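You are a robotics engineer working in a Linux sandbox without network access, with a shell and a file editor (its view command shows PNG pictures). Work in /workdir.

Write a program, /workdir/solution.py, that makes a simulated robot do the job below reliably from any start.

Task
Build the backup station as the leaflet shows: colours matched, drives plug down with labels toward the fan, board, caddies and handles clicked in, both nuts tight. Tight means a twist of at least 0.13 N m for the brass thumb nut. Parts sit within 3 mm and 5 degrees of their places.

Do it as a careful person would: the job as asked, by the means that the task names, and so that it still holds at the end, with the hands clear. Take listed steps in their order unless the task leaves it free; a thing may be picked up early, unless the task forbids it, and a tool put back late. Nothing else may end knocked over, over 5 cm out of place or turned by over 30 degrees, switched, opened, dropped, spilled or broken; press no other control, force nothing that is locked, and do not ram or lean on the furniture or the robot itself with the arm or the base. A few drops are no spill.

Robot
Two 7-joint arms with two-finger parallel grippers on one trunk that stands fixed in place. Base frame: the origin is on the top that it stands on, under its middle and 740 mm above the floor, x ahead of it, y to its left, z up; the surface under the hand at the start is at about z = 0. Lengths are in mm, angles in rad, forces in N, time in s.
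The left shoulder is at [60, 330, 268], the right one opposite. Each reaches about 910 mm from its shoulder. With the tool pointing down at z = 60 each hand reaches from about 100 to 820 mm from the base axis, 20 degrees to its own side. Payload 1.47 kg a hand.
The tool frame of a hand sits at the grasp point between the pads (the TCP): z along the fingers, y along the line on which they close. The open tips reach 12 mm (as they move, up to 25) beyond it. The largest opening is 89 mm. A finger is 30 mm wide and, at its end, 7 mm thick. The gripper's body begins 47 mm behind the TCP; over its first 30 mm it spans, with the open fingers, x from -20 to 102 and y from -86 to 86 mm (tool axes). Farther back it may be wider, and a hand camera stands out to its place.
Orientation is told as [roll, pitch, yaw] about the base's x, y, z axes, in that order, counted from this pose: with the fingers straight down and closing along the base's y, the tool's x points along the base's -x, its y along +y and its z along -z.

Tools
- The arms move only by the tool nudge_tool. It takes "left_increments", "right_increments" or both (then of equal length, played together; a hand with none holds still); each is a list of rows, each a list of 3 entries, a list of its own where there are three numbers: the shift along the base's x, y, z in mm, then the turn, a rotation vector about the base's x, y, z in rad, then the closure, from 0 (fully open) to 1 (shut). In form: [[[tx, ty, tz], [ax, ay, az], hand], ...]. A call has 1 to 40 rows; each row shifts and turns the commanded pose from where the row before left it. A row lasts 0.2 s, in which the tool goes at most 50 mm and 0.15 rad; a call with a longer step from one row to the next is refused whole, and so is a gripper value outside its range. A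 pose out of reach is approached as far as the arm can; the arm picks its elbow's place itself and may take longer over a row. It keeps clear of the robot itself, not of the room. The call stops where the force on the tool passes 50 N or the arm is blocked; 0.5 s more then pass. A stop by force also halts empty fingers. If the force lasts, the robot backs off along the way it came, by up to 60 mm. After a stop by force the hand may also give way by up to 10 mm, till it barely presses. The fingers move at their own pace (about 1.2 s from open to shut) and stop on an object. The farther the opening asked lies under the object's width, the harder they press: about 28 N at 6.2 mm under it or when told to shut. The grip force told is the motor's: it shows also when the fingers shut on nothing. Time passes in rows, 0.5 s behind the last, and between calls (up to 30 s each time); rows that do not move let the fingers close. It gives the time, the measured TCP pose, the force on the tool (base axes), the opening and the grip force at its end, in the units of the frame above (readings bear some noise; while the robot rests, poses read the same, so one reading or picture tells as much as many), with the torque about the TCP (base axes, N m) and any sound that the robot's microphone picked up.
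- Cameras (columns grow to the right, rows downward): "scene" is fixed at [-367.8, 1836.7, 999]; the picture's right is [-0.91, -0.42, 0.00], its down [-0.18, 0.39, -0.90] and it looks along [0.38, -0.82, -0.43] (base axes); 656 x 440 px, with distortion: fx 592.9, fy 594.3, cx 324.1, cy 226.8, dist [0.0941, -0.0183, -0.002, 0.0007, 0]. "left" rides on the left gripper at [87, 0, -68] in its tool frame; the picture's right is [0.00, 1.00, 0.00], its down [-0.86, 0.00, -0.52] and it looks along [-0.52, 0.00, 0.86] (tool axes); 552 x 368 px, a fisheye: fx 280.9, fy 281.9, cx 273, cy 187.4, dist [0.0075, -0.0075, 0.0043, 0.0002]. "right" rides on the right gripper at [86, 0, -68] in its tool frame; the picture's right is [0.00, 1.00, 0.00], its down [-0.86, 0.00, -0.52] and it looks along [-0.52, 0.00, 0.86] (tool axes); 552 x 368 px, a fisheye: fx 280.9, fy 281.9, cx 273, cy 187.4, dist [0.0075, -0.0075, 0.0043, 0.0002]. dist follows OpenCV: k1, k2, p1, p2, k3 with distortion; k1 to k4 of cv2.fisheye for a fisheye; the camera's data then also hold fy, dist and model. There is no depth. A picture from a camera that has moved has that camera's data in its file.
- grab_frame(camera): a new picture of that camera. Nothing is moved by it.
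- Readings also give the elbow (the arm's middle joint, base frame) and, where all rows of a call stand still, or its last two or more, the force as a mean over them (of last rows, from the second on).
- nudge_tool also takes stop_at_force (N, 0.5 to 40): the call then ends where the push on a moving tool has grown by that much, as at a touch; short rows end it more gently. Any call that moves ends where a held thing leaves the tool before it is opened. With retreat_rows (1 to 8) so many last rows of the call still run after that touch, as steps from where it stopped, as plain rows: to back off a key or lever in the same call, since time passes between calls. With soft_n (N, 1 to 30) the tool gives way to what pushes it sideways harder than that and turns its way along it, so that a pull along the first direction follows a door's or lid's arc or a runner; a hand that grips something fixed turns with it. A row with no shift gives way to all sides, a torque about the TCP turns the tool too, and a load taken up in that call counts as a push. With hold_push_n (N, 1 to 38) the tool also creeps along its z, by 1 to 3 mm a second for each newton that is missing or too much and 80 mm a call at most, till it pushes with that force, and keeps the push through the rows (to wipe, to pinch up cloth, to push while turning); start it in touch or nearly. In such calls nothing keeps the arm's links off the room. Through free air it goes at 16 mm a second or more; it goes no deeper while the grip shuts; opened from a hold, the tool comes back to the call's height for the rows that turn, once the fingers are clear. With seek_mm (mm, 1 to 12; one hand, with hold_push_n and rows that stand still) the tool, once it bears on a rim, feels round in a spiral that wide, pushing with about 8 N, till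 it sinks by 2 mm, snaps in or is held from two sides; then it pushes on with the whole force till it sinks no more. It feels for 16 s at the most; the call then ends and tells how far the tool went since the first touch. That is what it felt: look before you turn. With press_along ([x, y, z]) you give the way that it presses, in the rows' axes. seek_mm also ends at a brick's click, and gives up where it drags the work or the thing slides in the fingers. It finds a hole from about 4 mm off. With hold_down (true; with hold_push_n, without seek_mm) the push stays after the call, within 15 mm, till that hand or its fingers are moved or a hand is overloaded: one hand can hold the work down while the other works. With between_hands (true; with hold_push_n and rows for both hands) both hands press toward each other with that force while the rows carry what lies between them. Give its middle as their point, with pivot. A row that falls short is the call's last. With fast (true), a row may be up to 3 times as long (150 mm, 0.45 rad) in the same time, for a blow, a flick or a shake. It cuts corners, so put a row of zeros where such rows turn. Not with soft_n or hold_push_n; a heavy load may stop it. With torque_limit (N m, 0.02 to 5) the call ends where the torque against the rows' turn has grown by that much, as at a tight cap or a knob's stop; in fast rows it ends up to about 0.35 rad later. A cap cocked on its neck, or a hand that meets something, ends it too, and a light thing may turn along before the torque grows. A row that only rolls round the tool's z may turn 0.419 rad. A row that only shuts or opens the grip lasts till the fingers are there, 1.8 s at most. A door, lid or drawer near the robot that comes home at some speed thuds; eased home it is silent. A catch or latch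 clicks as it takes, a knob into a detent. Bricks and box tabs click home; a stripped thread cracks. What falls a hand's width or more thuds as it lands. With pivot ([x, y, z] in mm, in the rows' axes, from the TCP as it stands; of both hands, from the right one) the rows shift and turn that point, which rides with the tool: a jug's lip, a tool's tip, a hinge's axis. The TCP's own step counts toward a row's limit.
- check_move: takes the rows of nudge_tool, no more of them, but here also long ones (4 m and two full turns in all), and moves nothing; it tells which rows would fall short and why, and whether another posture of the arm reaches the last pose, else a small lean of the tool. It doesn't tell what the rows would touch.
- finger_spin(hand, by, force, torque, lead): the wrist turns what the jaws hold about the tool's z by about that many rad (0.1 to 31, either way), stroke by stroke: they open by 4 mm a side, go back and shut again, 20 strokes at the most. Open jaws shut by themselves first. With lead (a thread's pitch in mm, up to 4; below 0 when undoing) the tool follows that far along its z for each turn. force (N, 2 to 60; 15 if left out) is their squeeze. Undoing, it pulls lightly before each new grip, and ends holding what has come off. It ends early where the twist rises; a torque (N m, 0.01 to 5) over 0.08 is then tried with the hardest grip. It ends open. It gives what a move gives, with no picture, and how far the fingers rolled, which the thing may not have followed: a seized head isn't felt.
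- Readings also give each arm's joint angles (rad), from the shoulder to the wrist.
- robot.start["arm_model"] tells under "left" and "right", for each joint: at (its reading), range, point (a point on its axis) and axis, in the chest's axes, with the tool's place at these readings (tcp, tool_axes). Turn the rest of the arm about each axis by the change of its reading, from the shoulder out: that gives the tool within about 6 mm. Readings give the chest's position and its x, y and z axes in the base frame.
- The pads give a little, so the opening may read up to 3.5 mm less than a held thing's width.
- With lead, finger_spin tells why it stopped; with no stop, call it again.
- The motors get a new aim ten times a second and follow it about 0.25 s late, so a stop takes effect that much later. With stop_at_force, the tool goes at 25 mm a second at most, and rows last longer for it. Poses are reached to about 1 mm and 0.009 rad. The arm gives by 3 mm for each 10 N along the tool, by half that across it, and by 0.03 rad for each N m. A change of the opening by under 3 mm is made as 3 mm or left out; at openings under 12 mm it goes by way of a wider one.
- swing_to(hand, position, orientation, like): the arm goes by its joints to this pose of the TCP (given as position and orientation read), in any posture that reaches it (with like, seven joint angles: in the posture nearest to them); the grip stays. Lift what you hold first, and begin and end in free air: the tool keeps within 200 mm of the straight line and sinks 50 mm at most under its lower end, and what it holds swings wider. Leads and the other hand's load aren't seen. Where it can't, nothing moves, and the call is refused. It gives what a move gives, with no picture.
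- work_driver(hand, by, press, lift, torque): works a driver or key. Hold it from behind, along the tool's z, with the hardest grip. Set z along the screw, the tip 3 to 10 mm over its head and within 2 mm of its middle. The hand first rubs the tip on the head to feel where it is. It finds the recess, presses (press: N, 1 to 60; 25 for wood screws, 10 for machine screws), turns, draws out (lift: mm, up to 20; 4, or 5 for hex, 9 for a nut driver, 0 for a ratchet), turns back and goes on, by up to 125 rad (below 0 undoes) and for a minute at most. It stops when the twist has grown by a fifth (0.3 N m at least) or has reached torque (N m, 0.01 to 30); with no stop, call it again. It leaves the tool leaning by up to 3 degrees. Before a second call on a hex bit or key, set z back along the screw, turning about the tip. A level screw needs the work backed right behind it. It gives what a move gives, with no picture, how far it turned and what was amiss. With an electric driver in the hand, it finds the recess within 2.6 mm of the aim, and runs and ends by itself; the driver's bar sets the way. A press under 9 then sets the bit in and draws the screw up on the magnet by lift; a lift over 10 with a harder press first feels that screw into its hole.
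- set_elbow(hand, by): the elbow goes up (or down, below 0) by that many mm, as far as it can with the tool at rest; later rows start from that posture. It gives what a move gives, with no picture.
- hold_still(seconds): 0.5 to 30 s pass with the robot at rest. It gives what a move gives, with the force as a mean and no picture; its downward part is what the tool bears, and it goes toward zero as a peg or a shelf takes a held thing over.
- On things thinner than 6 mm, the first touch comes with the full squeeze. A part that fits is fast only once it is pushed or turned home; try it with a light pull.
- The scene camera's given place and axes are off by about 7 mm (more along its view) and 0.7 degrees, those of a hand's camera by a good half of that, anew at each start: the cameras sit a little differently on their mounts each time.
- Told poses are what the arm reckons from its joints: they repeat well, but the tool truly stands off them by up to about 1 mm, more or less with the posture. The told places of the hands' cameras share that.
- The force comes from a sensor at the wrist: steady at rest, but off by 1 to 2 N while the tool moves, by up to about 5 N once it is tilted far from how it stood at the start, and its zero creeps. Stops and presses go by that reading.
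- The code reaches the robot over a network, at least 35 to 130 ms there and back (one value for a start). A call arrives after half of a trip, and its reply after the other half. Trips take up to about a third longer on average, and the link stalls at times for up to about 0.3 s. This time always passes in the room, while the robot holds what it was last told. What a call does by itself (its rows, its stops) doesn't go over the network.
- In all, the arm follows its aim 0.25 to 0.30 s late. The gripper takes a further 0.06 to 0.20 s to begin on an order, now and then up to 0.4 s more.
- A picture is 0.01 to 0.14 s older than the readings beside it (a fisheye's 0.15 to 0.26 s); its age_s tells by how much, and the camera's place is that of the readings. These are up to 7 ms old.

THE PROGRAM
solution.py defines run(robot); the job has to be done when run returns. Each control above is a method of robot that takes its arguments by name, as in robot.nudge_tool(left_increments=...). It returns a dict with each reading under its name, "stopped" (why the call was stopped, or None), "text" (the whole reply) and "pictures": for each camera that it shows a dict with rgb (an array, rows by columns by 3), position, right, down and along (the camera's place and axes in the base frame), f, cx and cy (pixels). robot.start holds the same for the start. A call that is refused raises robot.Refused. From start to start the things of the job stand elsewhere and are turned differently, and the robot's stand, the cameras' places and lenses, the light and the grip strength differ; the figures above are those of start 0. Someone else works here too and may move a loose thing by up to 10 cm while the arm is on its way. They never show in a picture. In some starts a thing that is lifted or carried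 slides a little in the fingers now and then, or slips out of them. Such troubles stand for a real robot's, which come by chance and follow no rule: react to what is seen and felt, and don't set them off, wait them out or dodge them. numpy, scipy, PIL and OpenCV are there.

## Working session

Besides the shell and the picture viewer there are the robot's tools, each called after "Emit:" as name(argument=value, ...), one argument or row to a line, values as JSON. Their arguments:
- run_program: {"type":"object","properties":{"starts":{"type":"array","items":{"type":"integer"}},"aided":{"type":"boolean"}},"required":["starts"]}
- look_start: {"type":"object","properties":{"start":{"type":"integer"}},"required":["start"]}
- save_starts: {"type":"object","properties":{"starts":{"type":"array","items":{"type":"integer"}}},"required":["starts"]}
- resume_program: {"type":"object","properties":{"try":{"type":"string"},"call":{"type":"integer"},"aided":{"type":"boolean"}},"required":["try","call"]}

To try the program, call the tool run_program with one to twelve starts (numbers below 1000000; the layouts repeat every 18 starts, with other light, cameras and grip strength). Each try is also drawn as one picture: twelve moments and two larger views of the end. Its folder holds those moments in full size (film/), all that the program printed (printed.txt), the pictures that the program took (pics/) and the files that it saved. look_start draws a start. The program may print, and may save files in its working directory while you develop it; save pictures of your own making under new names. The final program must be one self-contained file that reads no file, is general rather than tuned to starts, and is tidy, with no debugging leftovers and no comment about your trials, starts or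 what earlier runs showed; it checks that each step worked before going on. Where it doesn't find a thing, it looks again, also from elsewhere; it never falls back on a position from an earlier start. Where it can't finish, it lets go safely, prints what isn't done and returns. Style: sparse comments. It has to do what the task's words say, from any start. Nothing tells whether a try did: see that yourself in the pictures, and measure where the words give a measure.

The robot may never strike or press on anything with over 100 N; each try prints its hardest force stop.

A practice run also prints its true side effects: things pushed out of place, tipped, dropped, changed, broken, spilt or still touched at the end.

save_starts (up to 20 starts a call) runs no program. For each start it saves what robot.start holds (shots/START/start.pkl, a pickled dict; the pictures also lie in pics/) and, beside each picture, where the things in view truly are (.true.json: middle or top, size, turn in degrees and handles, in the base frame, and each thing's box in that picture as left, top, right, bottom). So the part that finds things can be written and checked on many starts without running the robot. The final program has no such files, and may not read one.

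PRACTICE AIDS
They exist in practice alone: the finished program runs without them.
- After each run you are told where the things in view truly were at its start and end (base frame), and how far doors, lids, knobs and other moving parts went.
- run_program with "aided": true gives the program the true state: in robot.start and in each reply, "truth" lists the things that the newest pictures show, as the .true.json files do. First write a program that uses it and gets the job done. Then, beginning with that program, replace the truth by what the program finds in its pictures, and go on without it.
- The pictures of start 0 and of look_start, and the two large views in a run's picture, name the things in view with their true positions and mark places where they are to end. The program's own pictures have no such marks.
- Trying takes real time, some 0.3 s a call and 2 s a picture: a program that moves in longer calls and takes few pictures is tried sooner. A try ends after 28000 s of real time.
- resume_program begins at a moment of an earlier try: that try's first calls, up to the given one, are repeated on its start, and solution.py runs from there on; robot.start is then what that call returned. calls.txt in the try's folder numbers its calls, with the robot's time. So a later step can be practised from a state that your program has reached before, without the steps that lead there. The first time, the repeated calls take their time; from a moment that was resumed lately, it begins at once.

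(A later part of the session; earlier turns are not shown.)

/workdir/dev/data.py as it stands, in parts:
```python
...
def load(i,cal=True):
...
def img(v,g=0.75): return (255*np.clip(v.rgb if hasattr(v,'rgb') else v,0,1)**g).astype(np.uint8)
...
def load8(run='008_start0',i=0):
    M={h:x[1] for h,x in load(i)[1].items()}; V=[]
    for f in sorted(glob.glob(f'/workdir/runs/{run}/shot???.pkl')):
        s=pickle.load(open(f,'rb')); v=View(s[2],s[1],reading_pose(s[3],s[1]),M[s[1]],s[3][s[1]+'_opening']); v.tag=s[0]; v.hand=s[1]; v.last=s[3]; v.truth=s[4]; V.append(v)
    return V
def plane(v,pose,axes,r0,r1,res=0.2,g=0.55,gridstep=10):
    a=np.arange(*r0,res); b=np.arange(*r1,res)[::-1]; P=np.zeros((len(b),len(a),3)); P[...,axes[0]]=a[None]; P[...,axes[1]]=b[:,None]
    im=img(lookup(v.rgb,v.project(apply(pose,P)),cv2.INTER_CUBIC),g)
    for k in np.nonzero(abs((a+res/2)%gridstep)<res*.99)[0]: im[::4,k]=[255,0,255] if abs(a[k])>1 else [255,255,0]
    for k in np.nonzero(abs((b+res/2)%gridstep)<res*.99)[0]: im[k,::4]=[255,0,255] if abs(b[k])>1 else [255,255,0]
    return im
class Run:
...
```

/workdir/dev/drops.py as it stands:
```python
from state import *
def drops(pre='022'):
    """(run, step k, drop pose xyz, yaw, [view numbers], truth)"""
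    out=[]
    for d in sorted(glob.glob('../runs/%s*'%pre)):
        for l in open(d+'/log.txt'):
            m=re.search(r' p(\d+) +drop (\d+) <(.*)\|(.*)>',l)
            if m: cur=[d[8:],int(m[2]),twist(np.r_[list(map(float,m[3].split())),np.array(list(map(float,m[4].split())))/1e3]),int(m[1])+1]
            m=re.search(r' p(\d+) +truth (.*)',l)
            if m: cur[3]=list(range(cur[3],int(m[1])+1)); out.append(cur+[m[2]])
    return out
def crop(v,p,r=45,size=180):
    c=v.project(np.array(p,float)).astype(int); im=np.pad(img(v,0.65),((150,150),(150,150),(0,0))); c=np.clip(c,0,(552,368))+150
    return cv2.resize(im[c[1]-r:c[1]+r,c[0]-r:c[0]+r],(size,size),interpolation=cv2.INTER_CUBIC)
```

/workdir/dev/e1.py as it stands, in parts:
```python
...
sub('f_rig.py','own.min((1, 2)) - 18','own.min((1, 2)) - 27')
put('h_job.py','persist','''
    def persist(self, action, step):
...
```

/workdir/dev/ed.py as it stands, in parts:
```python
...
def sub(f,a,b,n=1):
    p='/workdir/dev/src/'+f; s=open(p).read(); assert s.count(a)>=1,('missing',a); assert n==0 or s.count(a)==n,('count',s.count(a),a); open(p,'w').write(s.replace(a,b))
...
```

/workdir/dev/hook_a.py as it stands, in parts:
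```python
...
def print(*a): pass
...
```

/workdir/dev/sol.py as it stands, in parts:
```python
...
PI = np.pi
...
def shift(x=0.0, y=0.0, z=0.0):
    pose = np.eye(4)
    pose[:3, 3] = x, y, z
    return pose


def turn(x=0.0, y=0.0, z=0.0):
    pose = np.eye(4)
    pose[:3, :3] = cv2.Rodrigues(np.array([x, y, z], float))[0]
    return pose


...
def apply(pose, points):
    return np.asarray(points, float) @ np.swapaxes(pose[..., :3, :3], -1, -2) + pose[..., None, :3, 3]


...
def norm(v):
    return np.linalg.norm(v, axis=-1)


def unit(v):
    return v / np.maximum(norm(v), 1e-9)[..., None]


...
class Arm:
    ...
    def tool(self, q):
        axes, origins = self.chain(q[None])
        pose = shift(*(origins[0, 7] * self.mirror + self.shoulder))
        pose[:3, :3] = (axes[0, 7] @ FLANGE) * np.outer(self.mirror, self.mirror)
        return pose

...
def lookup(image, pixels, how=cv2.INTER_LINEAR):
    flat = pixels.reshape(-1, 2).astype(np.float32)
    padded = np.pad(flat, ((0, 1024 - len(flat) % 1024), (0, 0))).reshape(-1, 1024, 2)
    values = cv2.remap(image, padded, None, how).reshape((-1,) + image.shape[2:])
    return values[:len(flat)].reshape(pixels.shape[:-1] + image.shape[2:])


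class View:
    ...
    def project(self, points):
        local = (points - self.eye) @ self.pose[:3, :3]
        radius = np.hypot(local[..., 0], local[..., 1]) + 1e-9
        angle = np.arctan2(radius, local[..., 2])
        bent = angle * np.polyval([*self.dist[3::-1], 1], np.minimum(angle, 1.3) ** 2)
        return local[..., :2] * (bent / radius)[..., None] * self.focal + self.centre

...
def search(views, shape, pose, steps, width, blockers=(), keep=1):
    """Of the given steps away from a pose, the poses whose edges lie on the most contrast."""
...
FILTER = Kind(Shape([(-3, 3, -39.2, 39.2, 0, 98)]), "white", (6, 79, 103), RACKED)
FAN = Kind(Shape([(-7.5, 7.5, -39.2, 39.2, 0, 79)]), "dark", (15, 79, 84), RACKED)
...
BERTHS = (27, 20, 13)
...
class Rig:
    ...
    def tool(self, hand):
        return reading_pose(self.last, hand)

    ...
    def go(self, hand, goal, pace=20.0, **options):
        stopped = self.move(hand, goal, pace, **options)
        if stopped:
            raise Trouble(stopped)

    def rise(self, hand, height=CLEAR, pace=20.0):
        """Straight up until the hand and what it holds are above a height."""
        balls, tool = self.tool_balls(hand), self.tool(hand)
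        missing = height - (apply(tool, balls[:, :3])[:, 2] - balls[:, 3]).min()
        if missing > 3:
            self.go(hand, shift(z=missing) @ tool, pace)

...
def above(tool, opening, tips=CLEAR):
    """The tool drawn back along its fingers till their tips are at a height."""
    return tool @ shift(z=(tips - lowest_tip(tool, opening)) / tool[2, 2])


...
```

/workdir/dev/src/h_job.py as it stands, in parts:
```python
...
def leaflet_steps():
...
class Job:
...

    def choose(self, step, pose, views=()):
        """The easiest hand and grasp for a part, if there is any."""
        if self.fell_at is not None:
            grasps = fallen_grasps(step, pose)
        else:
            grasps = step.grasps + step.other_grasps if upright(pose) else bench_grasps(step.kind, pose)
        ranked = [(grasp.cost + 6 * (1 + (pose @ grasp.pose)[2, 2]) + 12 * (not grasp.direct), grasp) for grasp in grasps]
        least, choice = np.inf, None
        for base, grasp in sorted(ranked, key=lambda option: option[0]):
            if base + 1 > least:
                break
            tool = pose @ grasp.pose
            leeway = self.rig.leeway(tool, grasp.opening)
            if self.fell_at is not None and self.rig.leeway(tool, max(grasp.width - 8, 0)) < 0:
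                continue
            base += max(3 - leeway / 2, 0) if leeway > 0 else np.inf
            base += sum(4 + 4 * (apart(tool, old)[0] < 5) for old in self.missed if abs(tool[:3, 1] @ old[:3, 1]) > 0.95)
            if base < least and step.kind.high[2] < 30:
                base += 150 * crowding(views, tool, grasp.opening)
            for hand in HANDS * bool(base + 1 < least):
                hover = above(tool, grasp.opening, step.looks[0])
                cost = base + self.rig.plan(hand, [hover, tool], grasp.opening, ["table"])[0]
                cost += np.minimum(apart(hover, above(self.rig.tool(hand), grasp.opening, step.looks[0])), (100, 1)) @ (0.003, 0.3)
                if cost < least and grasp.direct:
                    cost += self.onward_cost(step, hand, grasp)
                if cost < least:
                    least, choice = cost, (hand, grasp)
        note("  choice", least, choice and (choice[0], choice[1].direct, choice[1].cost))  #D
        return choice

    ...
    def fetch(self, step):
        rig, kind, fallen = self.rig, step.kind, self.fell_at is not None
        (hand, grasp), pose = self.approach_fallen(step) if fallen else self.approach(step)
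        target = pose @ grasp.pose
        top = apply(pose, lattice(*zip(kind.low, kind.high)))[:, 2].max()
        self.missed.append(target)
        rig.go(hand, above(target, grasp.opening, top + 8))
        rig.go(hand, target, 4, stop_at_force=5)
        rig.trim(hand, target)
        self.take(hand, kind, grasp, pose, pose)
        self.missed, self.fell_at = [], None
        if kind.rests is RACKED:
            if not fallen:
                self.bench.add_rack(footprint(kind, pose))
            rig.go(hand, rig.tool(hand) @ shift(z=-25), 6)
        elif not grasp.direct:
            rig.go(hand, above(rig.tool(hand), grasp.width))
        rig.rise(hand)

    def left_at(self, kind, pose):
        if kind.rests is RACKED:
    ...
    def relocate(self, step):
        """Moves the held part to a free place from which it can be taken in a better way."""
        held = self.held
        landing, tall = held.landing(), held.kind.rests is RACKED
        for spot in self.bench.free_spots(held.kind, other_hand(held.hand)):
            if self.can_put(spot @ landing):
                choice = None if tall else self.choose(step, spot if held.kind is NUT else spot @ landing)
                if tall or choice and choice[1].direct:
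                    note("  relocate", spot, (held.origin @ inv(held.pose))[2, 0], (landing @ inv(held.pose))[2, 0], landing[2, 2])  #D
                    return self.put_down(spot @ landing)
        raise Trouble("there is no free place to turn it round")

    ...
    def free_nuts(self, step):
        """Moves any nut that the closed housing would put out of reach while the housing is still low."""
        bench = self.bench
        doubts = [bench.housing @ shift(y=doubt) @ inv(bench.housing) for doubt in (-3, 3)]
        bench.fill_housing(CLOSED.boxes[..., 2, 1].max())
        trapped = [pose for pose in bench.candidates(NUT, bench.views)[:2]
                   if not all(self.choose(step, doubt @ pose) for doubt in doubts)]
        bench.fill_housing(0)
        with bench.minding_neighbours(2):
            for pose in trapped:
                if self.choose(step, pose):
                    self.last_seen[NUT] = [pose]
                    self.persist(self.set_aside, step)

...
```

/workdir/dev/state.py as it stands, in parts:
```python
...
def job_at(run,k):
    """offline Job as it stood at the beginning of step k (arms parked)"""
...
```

```bash
cd /workdir/dev; cat > e.py <<'E'
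from ed import *
sub('h_job.py','''    def choose(self, step, pose, views=()):
        """The easiest hand and grasp for a part, if there is any."""
''','''    def choose(self, step, pose, views=()):
        for self.rig.berth in BERTHS:
            choice = self.easiest(step, pose, views)
            if choice:
                return choice
        self.rig.berth = BERTHS[0]
        return None

    def easiest(self, step, pose, views=()):
        """The easiest hand and grasp for a part, if there is any."""
''')
sub('h_job.py',"choice = None if tall else self.choose(","choice = None if tall else self.easiest(")
sub('h_job.py',"if not all(self.choose(step, doubt @ pose)","if not all(self.easiest(step, doubt @ pose)")
sub('h_job.py',"                if self.choose(step, pose):","                if self.easiest(step, pose):")
sub('h_job.py','''            rig.go(hand, above(rig.tool(hand), grasp.width))
        rig.rise(hand)
''','''            rig.go(hand, above(rig.tool(hand), grasp.width))
        rig.rise(hand)
        rig.berth = BERTHS[0]
''')
E
./py e.py; ./mk hook_log.py hook_a.py; cat > t2.py <<'E'
from state import *
import sys
sol.note=lambda *a:None
k=int(sys.argv[1]); yaw=float(sys.argv[2])
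job=job_at('027_start171',12); r=job.rig; b=job.bench; st=leaflet_steps()[k]
print('step',k,'yaw',yaw)
for x in range(240,90,-20):
    s=''
    for y in range(-60,500,30):
        pose=shift(x,y)@turn(z=yaw)@st.kind.rests[1 if k==12 else 0]
        pts=apply(pose,st.kind.shape.points)
        if norm(pts[:,:2]-(60,330)).min()<68: s+='O'; continue
        c=job.choose(st,pose); s+='#' if not c else {27:'.',20:'2',13:'1'}[r.berth]
    print('%3d'%x,s)
E
nproc; (./py t2.py 12 0 > /tmp/o1 & ./py t2.py 12 1.57 > /tmp/o2 & ./py t2.py 12 0.8 > /tmp/o3 & ./py t2.py 16 0 > /tmp/o4; wait); paste /tmp/o1 /tmp/o2 /tmp/o3 /tmp/o4
```

```text
2
Still running in the background as job /tmp/bash_jobs.1000/9365c95f5f65 (pid 12447).
```

```bash
sleep 200; paste /tmp/o1 /tmp/o2 /tmp/o3 /tmp/o4; ps aux | grep t2.py | head; cat /workdir/dev/py
```

```text
step 12 yaw 0.0	step 12 yaw 1.57	step 12 yaw 0.8	step 16 yaw 0.0
240 ...................	240 ...................	240 ...................	240 ...................
220 ...................	220 ...................	220 ...................	220 ...................
200 ...................	200 ...................	200 ...................	200 ...................
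180 ...................	180 ...................	180 ...................	180 ...................
160 ............2.2....	160 ............OOO....	160 ............O1.....	160 .............12....
140 ...........1#1#1...	140 ...........OOOOO...	140 ...........OOOO2...	140 ...........1###1...
120 ...........OOOOO2..	120 ..........1OOOOO2..	120 ..........OOOOO1...	120 ...........#OOO#2..
100 .........1OOOOOOO..	100 ..........#OOOOO#..	100 ..........OOOOOO#..	100 ..........1OOOOO1..
agent    12636  0.0  0.0   4320  2664 ?        S    05:44   0:00 grep t2.py
#!/bin/bash
cd /workdir/dev; PYTHONPATH=$PYTHONPATH:/workdir/dev:/workdir exec python3 "$@"
```

```bash
cd /workdir/dev; cat data.py; ls ../runs | tr '\n' ' ' | cut -c1-600
```

```text
import lib,pickle,time,json,glob
from lib import save,grid,up
from sol import *
import sol
STARTS=[0,3,7,9,12,13,16,17]
def truth(i):
    o={}
    for c in ('scene','left','right'):
        t=json.load(open(f'/workdir/shots/{i%18}/pics/000_{c}.true.json'))
        for x in (t if isinstance(t,list) else t['things']): o[x['name'],tuple(x['centre'])]=x
    return list(o.values())
def tpose(x,z=0): return shift(*x['centre'][:2],z)@turn(z=np.radians(x['yaw']))
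def get(i,n): return [x for x in truth(i) if x['name']==n]
def load(i,cal=True):
    S=pickle.load(open(f'/workdir/runs/007_start{i}/shots.pkl','rb')); M={}; H=tpose(get(i,'backup station housing')[0]); info={}
    def mk(s,m):
        v=View(s[2],s[1],reading_pose(s[3],s[1]),m,s[3][s[1]+'_opening']); v.tag=s[0]; v.hand=s[1]; return v
    for s in S[:2]:
        h=s[1]; M[h]=mount_from_fingers(mk(s,inv(reading_pose(s[3],h))@picture_pose(s[2])))
        vs=[mk(x,M[h]) for x in S if x[:2]==('cal',h)]
        if vs and cal: m,hh,sh=mount_from_housing(vs,H); info[h]=(M[h],m,hh,sh,H); M[h]=m
    return [mk(s,M[s[1]]) for s in S],info
def img(v,g=0.75): return (255*np.clip(v.rgb if hasattr(v,'rgb') else v,0,1)**g).astype(np.uint8)
def draw(v,items,k=3,crop=True,pad=15,size=None,g=0.6,box=None):
    im=up(img(v,g),k); al=[]
    for n,it in enumerate(items):
        uv=(it[0].visible(v,*it[1:])[1]+.5)*k-.5; al.append(uv)
        for u in uv.round().astype(int): im[u[1]:u[1]+2,u[0]:u[0]+2]=[(255,0,255),(0,255,255),(255,128,0)][n%3]
    if box is not None: im=im[box[1]*k:box[3]*k,box[0]*k:box[2]*k]
    elif crop and len(al[0]):
        al=al[0] if crop==1 else np.vstack(al); a=np.maximum(al.min(0)-pad*k,0).astype(int); b=(al.max(0)+pad*k).astype(int); im=im[a[1]:b[1],a[0]:b[0]]
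    if size: f=size/max(im.shape); im=cv2.resize(im,None,fx=f,fy=f,interpolation=cv2.INTER_AREA)
    return np.ascontiguousarray(im)
def mv(m): return np.r_[m[:3,3],lib.logm(m[:3,:3]@lib.CAMR.T)*1000]
def off(p): return (offset(p)*[1,1,1,1e3,1e3,1e3]).round(1)
PAL=dict(table=(0,70,70),dark=(60,0,60),white=(255,255,255),wood=(160,90,20),red=(255,0,0),yellow=(255,255,0),green=(0,255,0),blue=(60,60,255))
def classes(v):
    o=np.full(v.rgb.shape,120,np.uint8)*(v.free[...,None]>0)
    for k,c in PAL.items(): o[v.mask(k)>0]=c
    return o.astype(np.uint8)
def load8(run='008_start0',i=0):
    M={h:x[1] for h,x in load(i)[1].items()}; V=[]
    for f in sorted(glob.glob(f'/workdir/runs/{run}/shot???.pkl')):
        s=pickle.load(open(f,'rb')); v=View(s[2],s[1],reading_pose(s[3],s[1]),M[s[1]],s[3][s[1]+'_opening']); v.tag=s[0]; v.hand=s[1]; v.last=s[3]; v.truth=s[4]; V.append(v)
    return V
def plane(v,pose,axes,r0,r1,res=0.2,g=0.55,gridstep=10):
    a=np.arange(*r0,res); b=np.arange(*r1,res)[::-1]; P=np.zeros((len(b),len(a),3)); P[...,axes[0]]=a[None]; P[...,axes[1]]=b[:,None]
    im=img(lookup(v.rgb,v.project(apply(pose,P)),cv2.INTER_CUBIC),g)
    for k in np.nonzero(abs((a+res/2)%gridstep)<res*.99)[0]: im[::4,k]=[255,0,255] if abs(a[k])>1 else [255,255,0]
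    for k in np.nonzero(abs((b+res/2)%gridstep)<res*.99)[0]: im[k,::4]=[255,0,255] if abs(b[k])>1 else [255,255,0]
    return im
class Run:
    def __init__(s,run):
        s.raw=[]; f=open(glob.glob(f'/workdir/runs/{run}')[0]+'/views.pkl','rb')
        while 1:
            try: s.raw.append(pickle.load(f))
            except EOFError: break
    def __getitem__(s,k):
        h,p,T,M,o,x=s.raw[k]; p=dict(p); p['rgb']=cv2.imdecode(p['rgb'],1); v=View(p,h,T,M,o); v.extra=x; return v
import re
def inhand(run):
    """(step name, [view numbers]) of in-hand looks"""
    out=[]
    for l in open(glob.glob(f'/workdir/runs/{run}')[0]+'/log.txt'):
        if ' == ' in l: out.append((l.split('== ')[1].strip(),[]))
        if ' in hand ' in l: out[-1][1].append(int(re.search(r' p(\d+) ',l)[1]))
    return [o for o in out if o[1]]
STEPS={s.name:s for s in leaflet_steps()}
def hcat(ims):
    h=max(i.shape[0] for i in ims); return np.hstack([np.pad(i,((0,h-i.shape[0]),(0,2),(0,0))) for i in ims])
002_start0 003_start0 004_start1 005_start3 006_start0 006_start13 006_start3 007_start0 007_start12 007_start13 007_start16 007_start17 007_start3 007_start7 007_start9 008_start0 009_start1 010_start1 011_start1 011_start7 012_start19 012_start20 012_start27 013_start27 014_start27 015_start27 016_start27 017_start27 018_start36 018_start37 018_start38 018_start40 018_start43 018_start47 019_start36 019_start37 019_start56 019_start57 019_start58 019_start61 019_start65 019_start71 020_start75 020_start76 020_start77 020_start78 020_start80 020_start82 020_start84 020_start85 020_start86 020
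```

View /workdir/runs/027_start168/film.png

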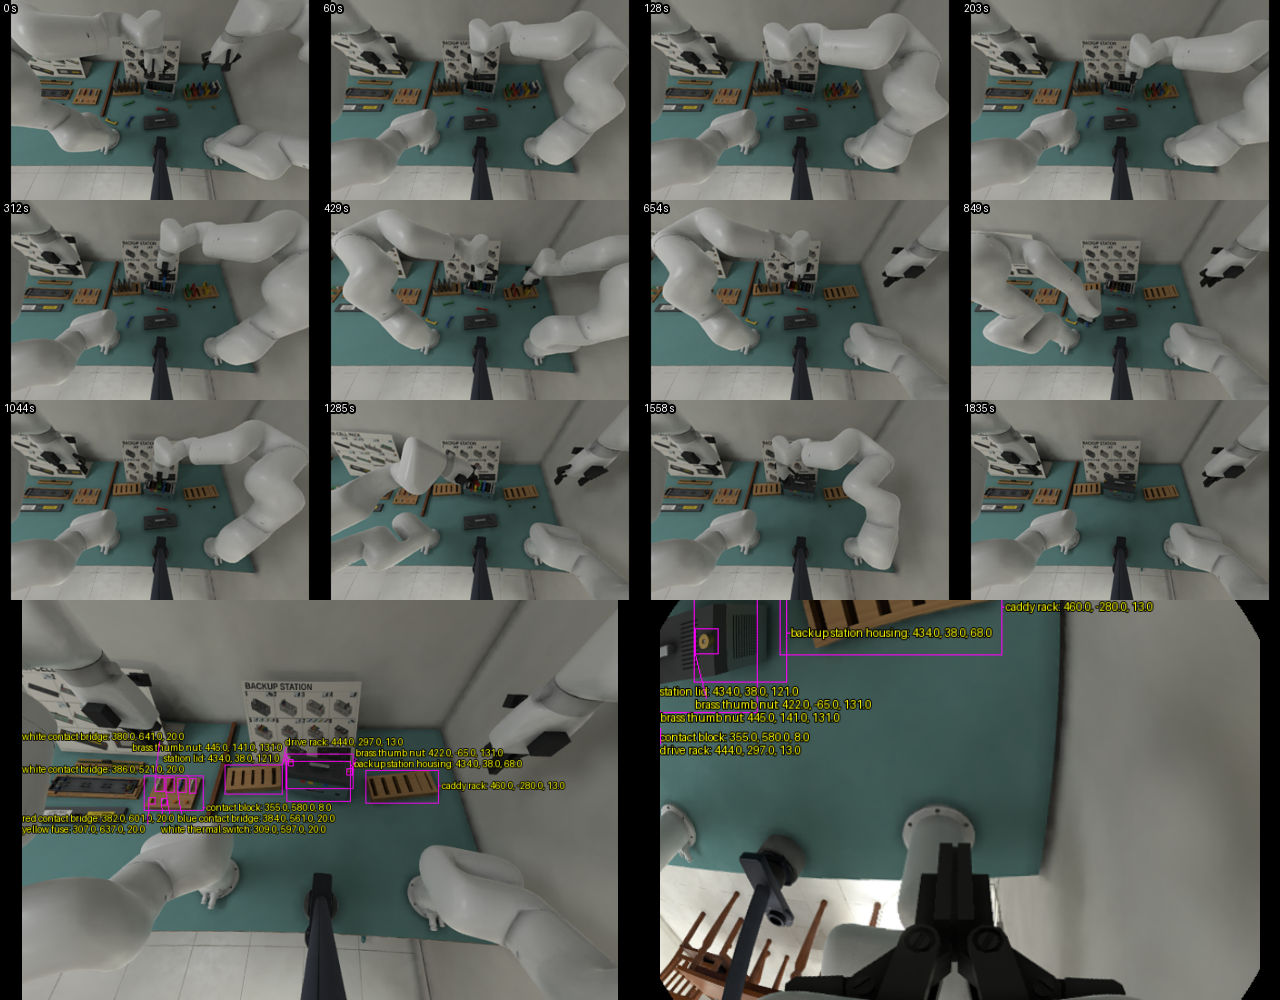

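```bash
cd /workdir/dev; ls /workdir/*.png /workdir/dev/*.png /tmp/*.png ../runs/002_start0 ../runs/003_start0 2>/dev/null | tr '\n' ' ' | cut -c1-1500; cat > t2.py <<'E'
from state import *
V=load8(); print([(i,v.tag) for i,v in enumerate(V)])
E
./py t2.py
```

```text
/tmp/a.png /tmp/b.png /tmp/c.png /tmp/d.png /tmp/m_left_0.png /tmp/m_left_1.png /tmp/m_right_0.png /tmp/m_right_1.png /tmp/m_scene_0.png /tmp/m_scene_1.png  ../runs/002_start0: calls.txt film.png printed.txt shots.pkl solution.py  ../runs/003_start0: calls.txt film.png printed.txt shots.pkl solution.py 
[(0, 'board over'), (1, 'board held'), (2, 'board -0.5'), (3, 'board 0'), (4, 'board 0.5'), (5, 'caddy over'), (6, 'caddy held'), (7, 'caddy -0.5'), (8, 'caddy 0'), (9, 'caddy 0.5'), (10, 'filter over'), (11, 'filter held'), (12, 'filter -0.5'), (13, 'filter 0'), (14, 'filter 0.5'), (15, 'drive over'), (16, 'drive held'), (17, 'drive 0'), (18, 'drive 0.5'), (19, 'fan over'), (20, 'fan held'), (21, 'fan -0.5'), (22, 'fan 0'), (23, 'fan 0.5'), (24, 'handle over'), (25, 'handle held'), (26, 'handle 0'), (27, 'handle 0.5'), (28, 'lid over'), (29, 'lid held')]
```

```bash
cd /workdir/dev; cat > t2.py <<'E'
from state import *
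acc=0;W=0
for run in ('027_start168','027_start170','027_start162'):
    job=job_at(run,3); r=job.rig; R=Run(run)
    P,h=r.obstacles['leaflet']; F=P@shift(-h[0]+4,0,-h[2]+100)
    best=[]
    for i in range(len(R.raw)):
        hh,p,T,M,o,x=R.raw[i]; C=T@M
        for tgt in ((0,0,200),):
            pt=apply(F,[tgt])[0]; d=pt-C[:3,3]; ang=np.arccos(unit(d)@C[:3,2])
            if ang<0.75: best.append((abs(unit(d)@F[:3,0])**.5/norm(d),i))
    best.sort(reverse=True); print(best[:3])
    if run=='027_start168': ims=[]
    if best: ims.append(plane(R[best[0][1]],F,(1,2),(-221,221),(0,328),0.5,0.7,1000)[:,::-1])
V=load8()
row=np.hstack([img(V[i],0.5)[60:280,166:386] for i in (21,23,12,3)])
row=cv2.resize(row,(ims[0].shape[1],220))
cv2.imwrite('/tmp/a.png',np.vstack(ims[:1]+[row])[...,::-1])
E
./py t2.py
```

```text
[(np.float64(0.0031693377157455396), 0), (np.float64(0.001976645591630032), 96), (np.float64(0.0018722235477705415), 95)]
[]
[(np.float64(0.0032625891786827203), 15), (np.float64(0.0031061395447136357), 4), (np.float64(0.003022771546549087), 31)]
```

View /tmp/a.png

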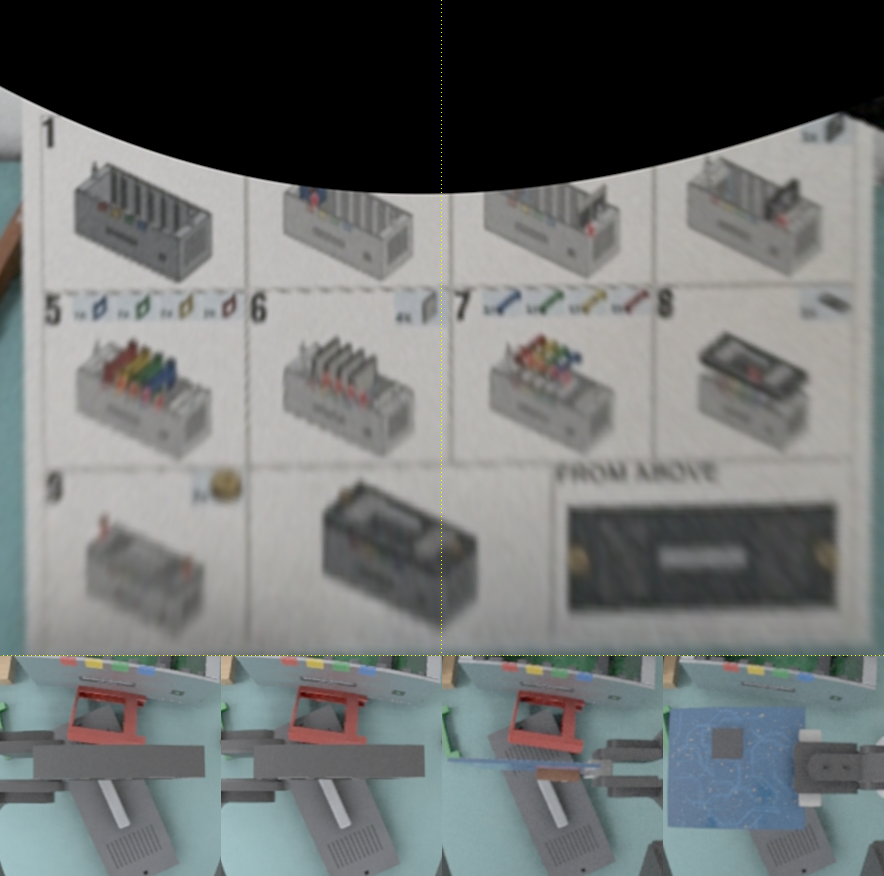

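```bash
cd /workdir/dev; cat > t2.py <<'E'
from state import *
rows=[]
for kind in (FAN,FILTER):
  cand={1:[],-1:[]}
  for run in ('027_start168','027_start170','027_start162','027_start164','027_start166','027_start173','027_start175'):
    job=job_at(run,0); R=Run(run)
    P=[p for k,p in job.bench.standing if k is kind]
    if not P: continue
    P=P[0]
    if P[1,0]>0: P=P@turn(z=PI)
    for i in range(min(len(R.raw),26 if kind is FAN else 21)):
        hh,p,T,M,o,x=R.raw[i]; C=T@M
        d=apply(P,[(0,0,55)])[0]-C[:3,3]; ang=np.arccos(unit(d)@C[:3,2]); f=-unit(d)@P[:3,0]
        if ang<0.8 and lookup(R[i].free,R[i].project(apply(P,[(0,0,55)])))[0]>0.5: cand[int(np.sign(f))].append((min(abs(f),0.6)/norm(d)**2,run,i,P))
  row=[]
  for s in (1,-1):
    for c in sorted(cand[s],key=lambda c:-c[0])[:2]:
        print(s,c[:3]); row.append(plane(Run(c[1])[c[2]],c[3]@shift(s*kind.high[0]),(1,2),(-45,45),(10,100),0.33,0.4,1000))
  rows.append(np.hstack(row))
cv2.imwrite('/tmp/a.png',np.vstack(rows)[...,::-1])
for r in ('002_start0','003_start0'):
    S=pickle.load(open('/workdir/runs/%s/shots.pkl'%r,'rb')); print(r,[(i,s[0]) for i,s in enumerate(S)] if isinstance(S,list) else list(S))
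E
./py t2.py
```

```text
1 (np.float64(9.072055106019212e-06), '027_start166', 22)
1 (np.float64(8.62701578205837e-06), '027_start175', 12)
-1 (np.float64(2.827684320819865e-06), '027_start162', 3)
-1 (np.float64(2.799451796073145e-06), '027_start170', 3)
1 (np.float64(4.261637964731558e-06), '027_start162', 17)
1 (np.float64(4.025611083989821e-06), '027_start166', 17)
-1 (np.float64(9.745910284893984e-06), '027_start164', 18)
-1 (np.float64(9.162888996381875e-06), '027_start170', 16)
002_start0 [(0, 'leaf'), (1, 'leaf'), (2, 'leaf'), (3, 'leaf'), (4, 'leaf'), (5, 'leaf')]
003_start0 [(0, 'row1'), (1, 'row1'), (2, 'row1'), (3, 'row1'), (4, 'row2'), (5, 'row2'), (6, 'row2'), (7, 'row2'), (8, 'hous'), (9, 'hous'), (10, 'hous'), (11, 'hous'), (12, 'hous'), (13, 'hous'), (14, 'hous'), (15, 'hous'), (16, 'hous'), (17, 'hous2'), (18, 'hous2'), (19, 'hous2'), (20, 'hous2'), (21, 'rack'), (22, 'rack'), (23, 'rack'), (24, 'rack'), (25, 'rack'), (26, 'rack'), (27, 'rack2'), (28, 'rack2'), (29, 'rack2'), (30, 'rack2'), (31, 'rack2')]
```

View /tmp/a.png

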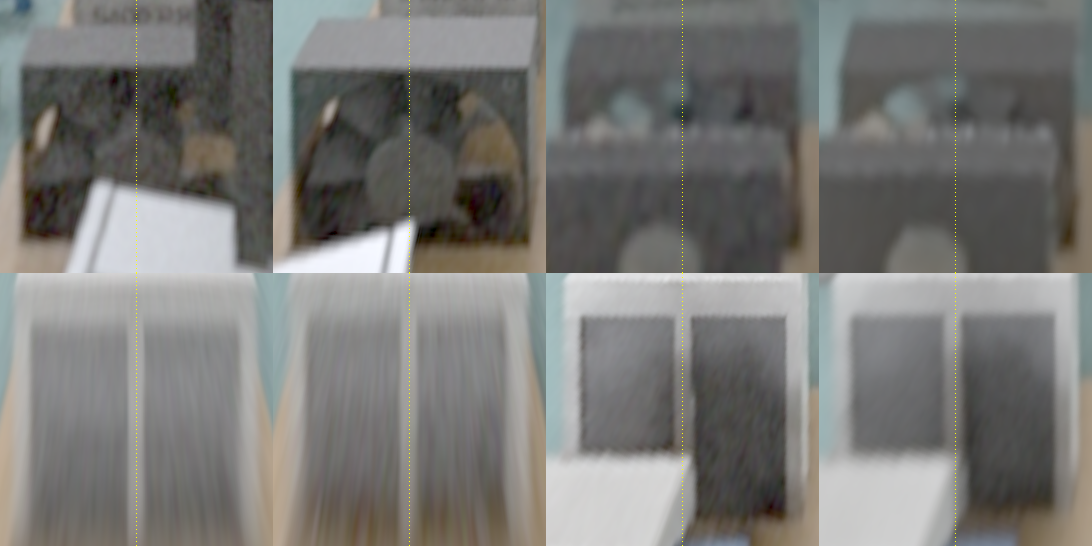

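```bash
cd /workdir/dev; cat > t2.py <<'E'
from state import *
S=pickle.load(open('/workdir/runs/002_start0/shots.pkl','rb'))
ims=[np.asarray(s[2]['rgb'],np.uint8) for s in S]
top=np.hstack([ims[1],ims[2]])
S=pickle.load(open('/workdir/runs/003_start0/shots.pkl','rb'))
g=lambda i:img(np.asarray(S[i][2]['rgb'])/255.,0.5)
cv2.imwrite('/tmp/a.png',np.vstack([top,np.hstack([g(22),g(23)]),np.hstack([g(24),g(26)])])[...,::-1])
E
./py t2.py
```

```text
Traceback (most recent call last):
  File "/workdir/dev/t2.py", line 3, in <module>
    ims=[np.asarray(s[2]['rgb'],np.uint8) for s in S]
                    ~~~~^^^^^^^
KeyError: 'rgb'
```

View /tmp/a.png

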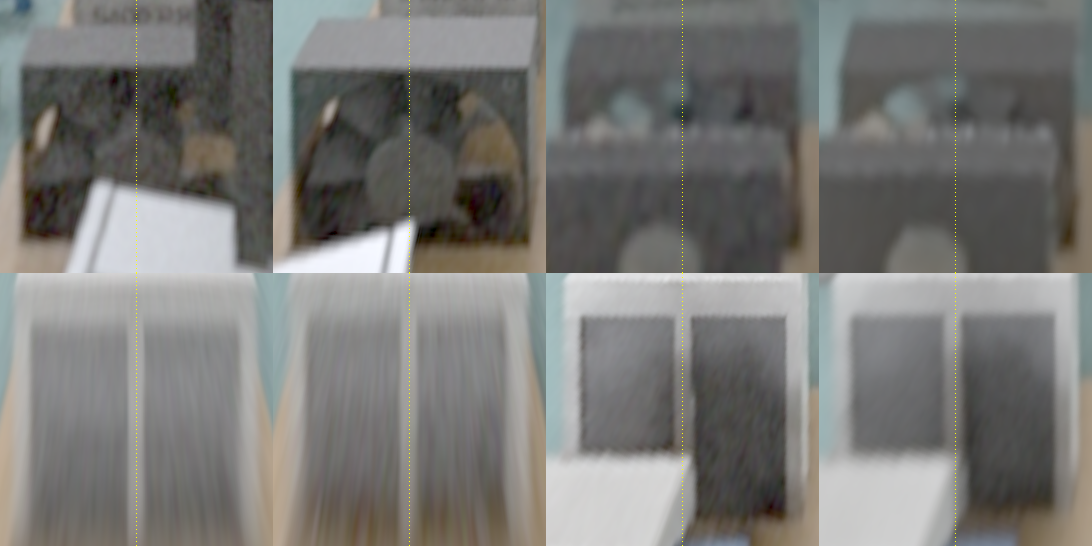

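```bash
cd /workdir/dev; cat > t2.py <<'E'
from state import *
def rgb(s):
    for x in s:
        if isinstance(x,dict):
            if 'rgb' in x: return np.asarray(x['rgb'])
            if 'pictures' in x and x['pictures']: return np.asarray(list(x['pictures'].values())[0]['rgb'])
S=pickle.load(open('/workdir/runs/002_start0/shots.pkl','rb'))
ims=[rgb(s).astype(np.uint8) for s in S]
top=np.hstack([ims[1],ims[2]])
S=pickle.load(open('/workdir/runs/003_start0/shots.pkl','rb'))
g=lambda i:img(rgb(S[i])/255.,0.5)
cv2.imwrite('/tmp/a.png',np.vstack([top,np.hstack([g(28),g(29)]),np.hstack([g(30),g(31)])])[...,::-1])
E
./py t2.py
```

```text
(no output)
```

View /tmp/a.png

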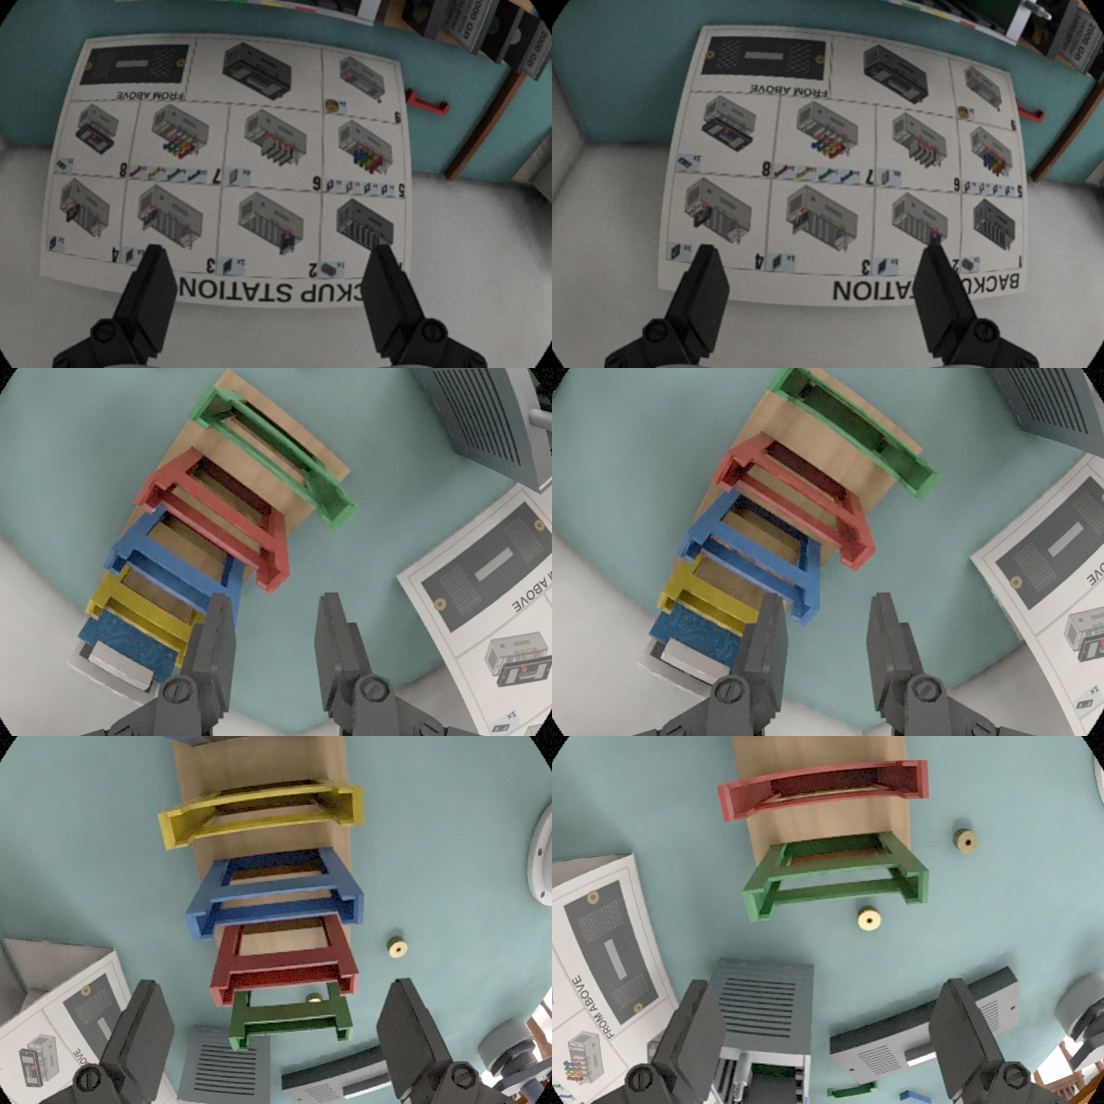

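```bash
cd /workdir/dev; cat > t2.py <<'E'
from drops import *
D=[d for d in drops() if d[1]==2]; rows=[]
for d in D[:4]:
    print(d[0],d[3],d[4][:100]); R=Run(d[0])
    row=[]
    for i in d[3][:6]:
        v=R[i]; v.rgb=np.clip(v.rgb,0,1)**0.65; row.append(crop(v,(*d[2][:2,3],50),50,190))
    rows.append(np.hstack(row+[np.zeros((190,190,3),np.uint8)]*(6-len(row))))
cv2.imwrite('/tmp/a.png',np.vstack(rows)[...,::-1])
E
./py t2.py
```

```text
022_start0 [21, 22, 23, 24] [{'name': 'case fan', 'centre': [490.0, 129.0, 33.0], 'size': [15.0, 79.0, 79.0], 'yaw': 86.0, 'tilt
022_start1 [21, 22, 23, 24] [{'name': 'case fan', 'centre': [486.0, 167.0, 54.0], 'size': [15.0, 79.0, 79.0], 'yaw': -94.0, 'til
022_start12 [24, 25, 26, 27] [{'name': 'case fan', 'centre': [358.0, 229.0, 60.0], 'size': [15.0, 79.0, 79.0], 'yaw': -92.0, 'til
022_start13 [19, 20, 21, 22] []
```

View /tmp/a.png

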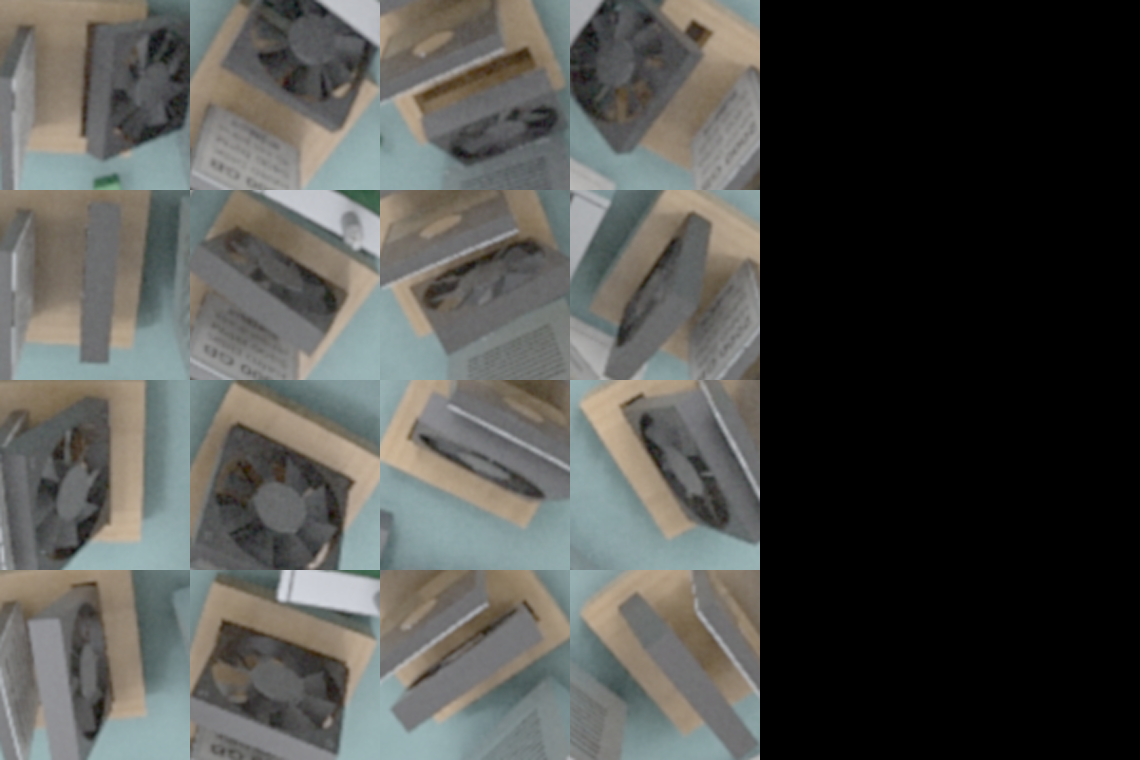

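```bash
cd /workdir/dev; cat > pr.py <<'E'
import glob,re,sys,collections,numpy as np
P=collections.defaultdict(list); T=[]; K=collections.Counter()
for d in sorted(glob.glob('../runs/%s*'%sys.argv[1])):
    for l in open(d+'/log.txt'):
        if ' == ' in l: s=l.split('== ')[1].strip()
        m=re.search(r' proud (\S+)',l)
        if m: P[s].append(float(m[1]))
        if ' stuck ' in l: K[s]+=1
        if 'finger_spin' in l: T.append(re.sub(r'^.*finger_spin','',l).strip()[:200])
for k,v in P.items(): print('%-28s n=%d min %.1f med %.1f max %.1f stuck %d'%(k,len(v),min(v),np.median(v),max(v),K[k]))
print(T[:3])
E
./py pr.py 027; grep -h ' spin ' ../runs/027_*/log.txt | grep torque | cut -c16-220 | sed -n '1,4p'; grep -h ' spin ' ../runs/027_*/log.txt | grep -o '[0-9.]* N m' | sort | uniq -c; ./st 027_start170 'blue handle' 170 | head -22
```

```text
board                        n=12 min -0.1 med 0.7 max 2.1 stuck 0
dust filter                  n=12 min -0.7 med 0.0 max 0.8 stuck 0
fan                          n=12 min -0.8 med -0.3 max 0.6 stuck 0
blue caddy                   n=12 min -0.1 med 0.5 max 1.7 stuck 0
green caddy                  n=12 min -0.2 med 0.6 max 1.0 stuck 0
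yellow caddy                 n=12 min -0.2 med 0.7 max 2.0 stuck 0
red caddy                    n=12 min -0.2 med 0.5 max 2.1 stuck 0
drive in the blue caddy      n=12 min -0.2 med 0.0 max 0.4 stuck 0
drive in the green caddy     n=12 min -0.3 med 0.0 max 0.4 stuck 0
drive in the yellow caddy    n=12 min -0.3 med 0.1 max 0.2 stuck 0
drive in the red caddy       n=12 min -0.2 med 0.1 max 0.3 stuck 0
blue handle                  n=12 min -0.3 med 0.5 max 0.8 stuck 2
green handle                 n=11 min 0.2 med 0.5 max 0.7 stuck 0
yellow handle                n=11 min 0.0 med 0.5 max 1.8 stuck 6
red handle                   n=11 min 0.1 med 0.6 max 1.8 stuck 1
lid                          n=11 min -0.2 med 0.4 max 0.7 stuck 0
nut at the board end         n=11 min -0.2 med 0.7 max 0.9 stuck 0
nut at the fan end           n=11 min -0.1 med 0.5 max 0.9 stuck 0
["{'fingers rolled': 16.406, 'strokes': 6}", "{'fingers rolled': 15.01, 'strokes': 7}", "{'stopped': 'the twist at the wrist rose to the torque asked for', 'fingers rolled': 1.518, 'strokes': 2}"]
  spin 1.05 [0.29 -0.40 0.35] 26.0 the twist at the wrist rose to the torque asked for
  spin 1.55 [-0.22 0.26 -0.05] 26.0 the twist at the wrist rose to the torque asked for
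  spin 1.65 [-0.21 -0.65 -0.04] 26.0 the twist at the wrist rose to the torque asked for
  spin 1.15 [0.07 -0.37 0.17] 26.0 the twist at the wrist rose to the torque asked for
c571 p84 == blue handle 
c571 p84 candidates [[0.59 [296.5 343.8]]]
c571 p84 choice 2.02 [left True 0.0]
c575 p85 close left - 0.67 1.0 <296.1 343.3 7.5|-1623 876 1623>
c578 p86 close left - 0.57 0.97 <296.1 343.4 7.3|-1623 876 1623>
c584 p86 trim <0.5 -0.4 0.1|-3 4 -3>
c585 p86 taken 907.2 78.8 <-0.4 -0.0 0.0|0 -4 -0>
c587 p86 ! swing_to {'stopped': ' the held thing left the tool', 'heard': 'thud', 'stopped (left hand)': 'the held thing left the tool; the commanded pose is now the meas
c587 p86 other posture left [0.4 -0.93 -0.47 2.86 -0.39 1.19 -0.73] [0.92 -0.65 0.0 2.79 0.46 0.25 2.59] [0.51 -0.72 -0.36 2.74 -0.29 1.18 -0.28]
c587 p86 TROUBLE stopped (left hand): the held thing left the tool; the commanded pose is now the measured one
c588 p86 lost 913.6 0.0 <319.4 303.9 170.0|-1756 590 1916>
c593 p88 candidates [[0.59 [296.5 343.8]]]
c593 p88 choice 1.02 [left True 0.0]
c599 p90 front [-0.33 -0.4]
c599 p90 choice 3.23 [left True 2.0]
c603 p91 close left - 0.08 0.34 <321.5 299.0 7.5|292 1551 -292>
c606 p92 candidates [[0.6 [349.6 275.5]]]
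c606 p92 choice 0.85 [left True 0.0]
c610 p93 close left - 0.76 1.0 <350.9 275.2 19.3|2596 -1770 0>
c613 p94 close left - 0.73 1.0 <351.2 274.8 19.2|2594 -1772 1>
c616 p94 trim <-0.1 0.1 0.4|-3 3 3>
c617 p94 taken 952.6 78.8 <0.2 0.0 -0.2|-0 -3 0>
```

```bash
cd /workdir/dev; for d in ../runs/027_*; do ./lg $d | grep -B5 -E 'proud (1\.[3-9]|2)' | grep -E 'touch|push|proud|snap' | cut -d' ' -f3- | tr '\n' ';'; echo; done | grep .; ./st 027_start168 'yellow handle' 170 | grep -E 'hand|stuck|bore|fed|housing|trim' | head -30
```

```text
touch 3.34;push 13 [-0.4 -0.6 13.6] 3.04;! nudge_tool {'heard': 'snap'};push 25 [-0.4 -0.1 22.1] 2.04;proud 2.14 [1.5 1.2 3.6] snap;touch 3.04;push 13 [0.8 0.1 11.8] 2.74;push 25 [-0.9 -0.2 25.0] 2.64;! nudge_tool {'heard': 'snap'};push 35 [-0.1 -1.5 32.3] 1.34;proud 1.74 [1.3 1.9 3.9] snap;touch 3.34;push 13 [-0.1 -0.1 13.7] 2.84;push 25 [-0.6 -0.7 24.7] 2.74;! nudge_tool {'heard': 'snap'};push 35 [-0.2 -0.2 32.4] 1.74;proud 2.04 [1.3 1.2 4.9] snap;touch 3.44;! nudge_tool {'heard': 'snap'};push 13 [0.0 0.7 12.2] 2.04;proud 2.14 [0.5 -0.3 2.9] snap;touch 3.14;push 13 [-0.5 -0.4 12.5] 2.84;! nudge_tool {'heard': 'snap'};push 25 [1.2 0.9 22.8] 1.74;proud 1.84 [0.3 0.7 3.8] snap;touch 2.94;push 13 [-0.6 -0.4 11.7] 2.74;! nudge_tool {'heard': 'snap'};push 25 [-1.3 -0.7 24.6] 1.74;proud 1.84 [1.1 1.5 3.8] snap;
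c697 p100 == yellow handle 
c714 p103 trim <-0.8 -0.3 0.2|1 -1 -1>
c745 p107 trim <0.2 -0.5 -0.3|1 -4 0>
c763 p110 in hand 0.93 <1.0 -0.2 -1.2|-6 -16 -0>
c766 p111 in hand 0.92 <1.0 -0.2 -1.3|-11 -17 -1>
c766 p111 housing 0.75 <-0.4 0.0 -0.7|2 0 3>
c769 p112 in hand 0.97 <1.1 -0.1 -1.4|-16 -13 -2>
c769 p112 housing 0.75 <0.1 0.0 -0.8|3 0 -2>
c774 p112 trim <0.3 0.6 -0.1|1 -6 -1>
c782 p112 bore 1.81 1.81 0 30.0 [-0.2 0.2 8.4]
c782 p112 stuck [0.0 0.0] 111.9 26.1
c786 p112 trim <0.4 0.1 0.1|-0 -3 -1>
c794 p112 bore 1.91 1.81 0 30.0 [-0.5 -0.5 8.4]
c794 p112 stuck [0.0 -1.7] 111.9 34.6
c801 p112 trim <0.8 -0.8 0.3|2 -5 6>
c802 p112 fed <0.9 1.1 8.2|6 -2 -6>
```

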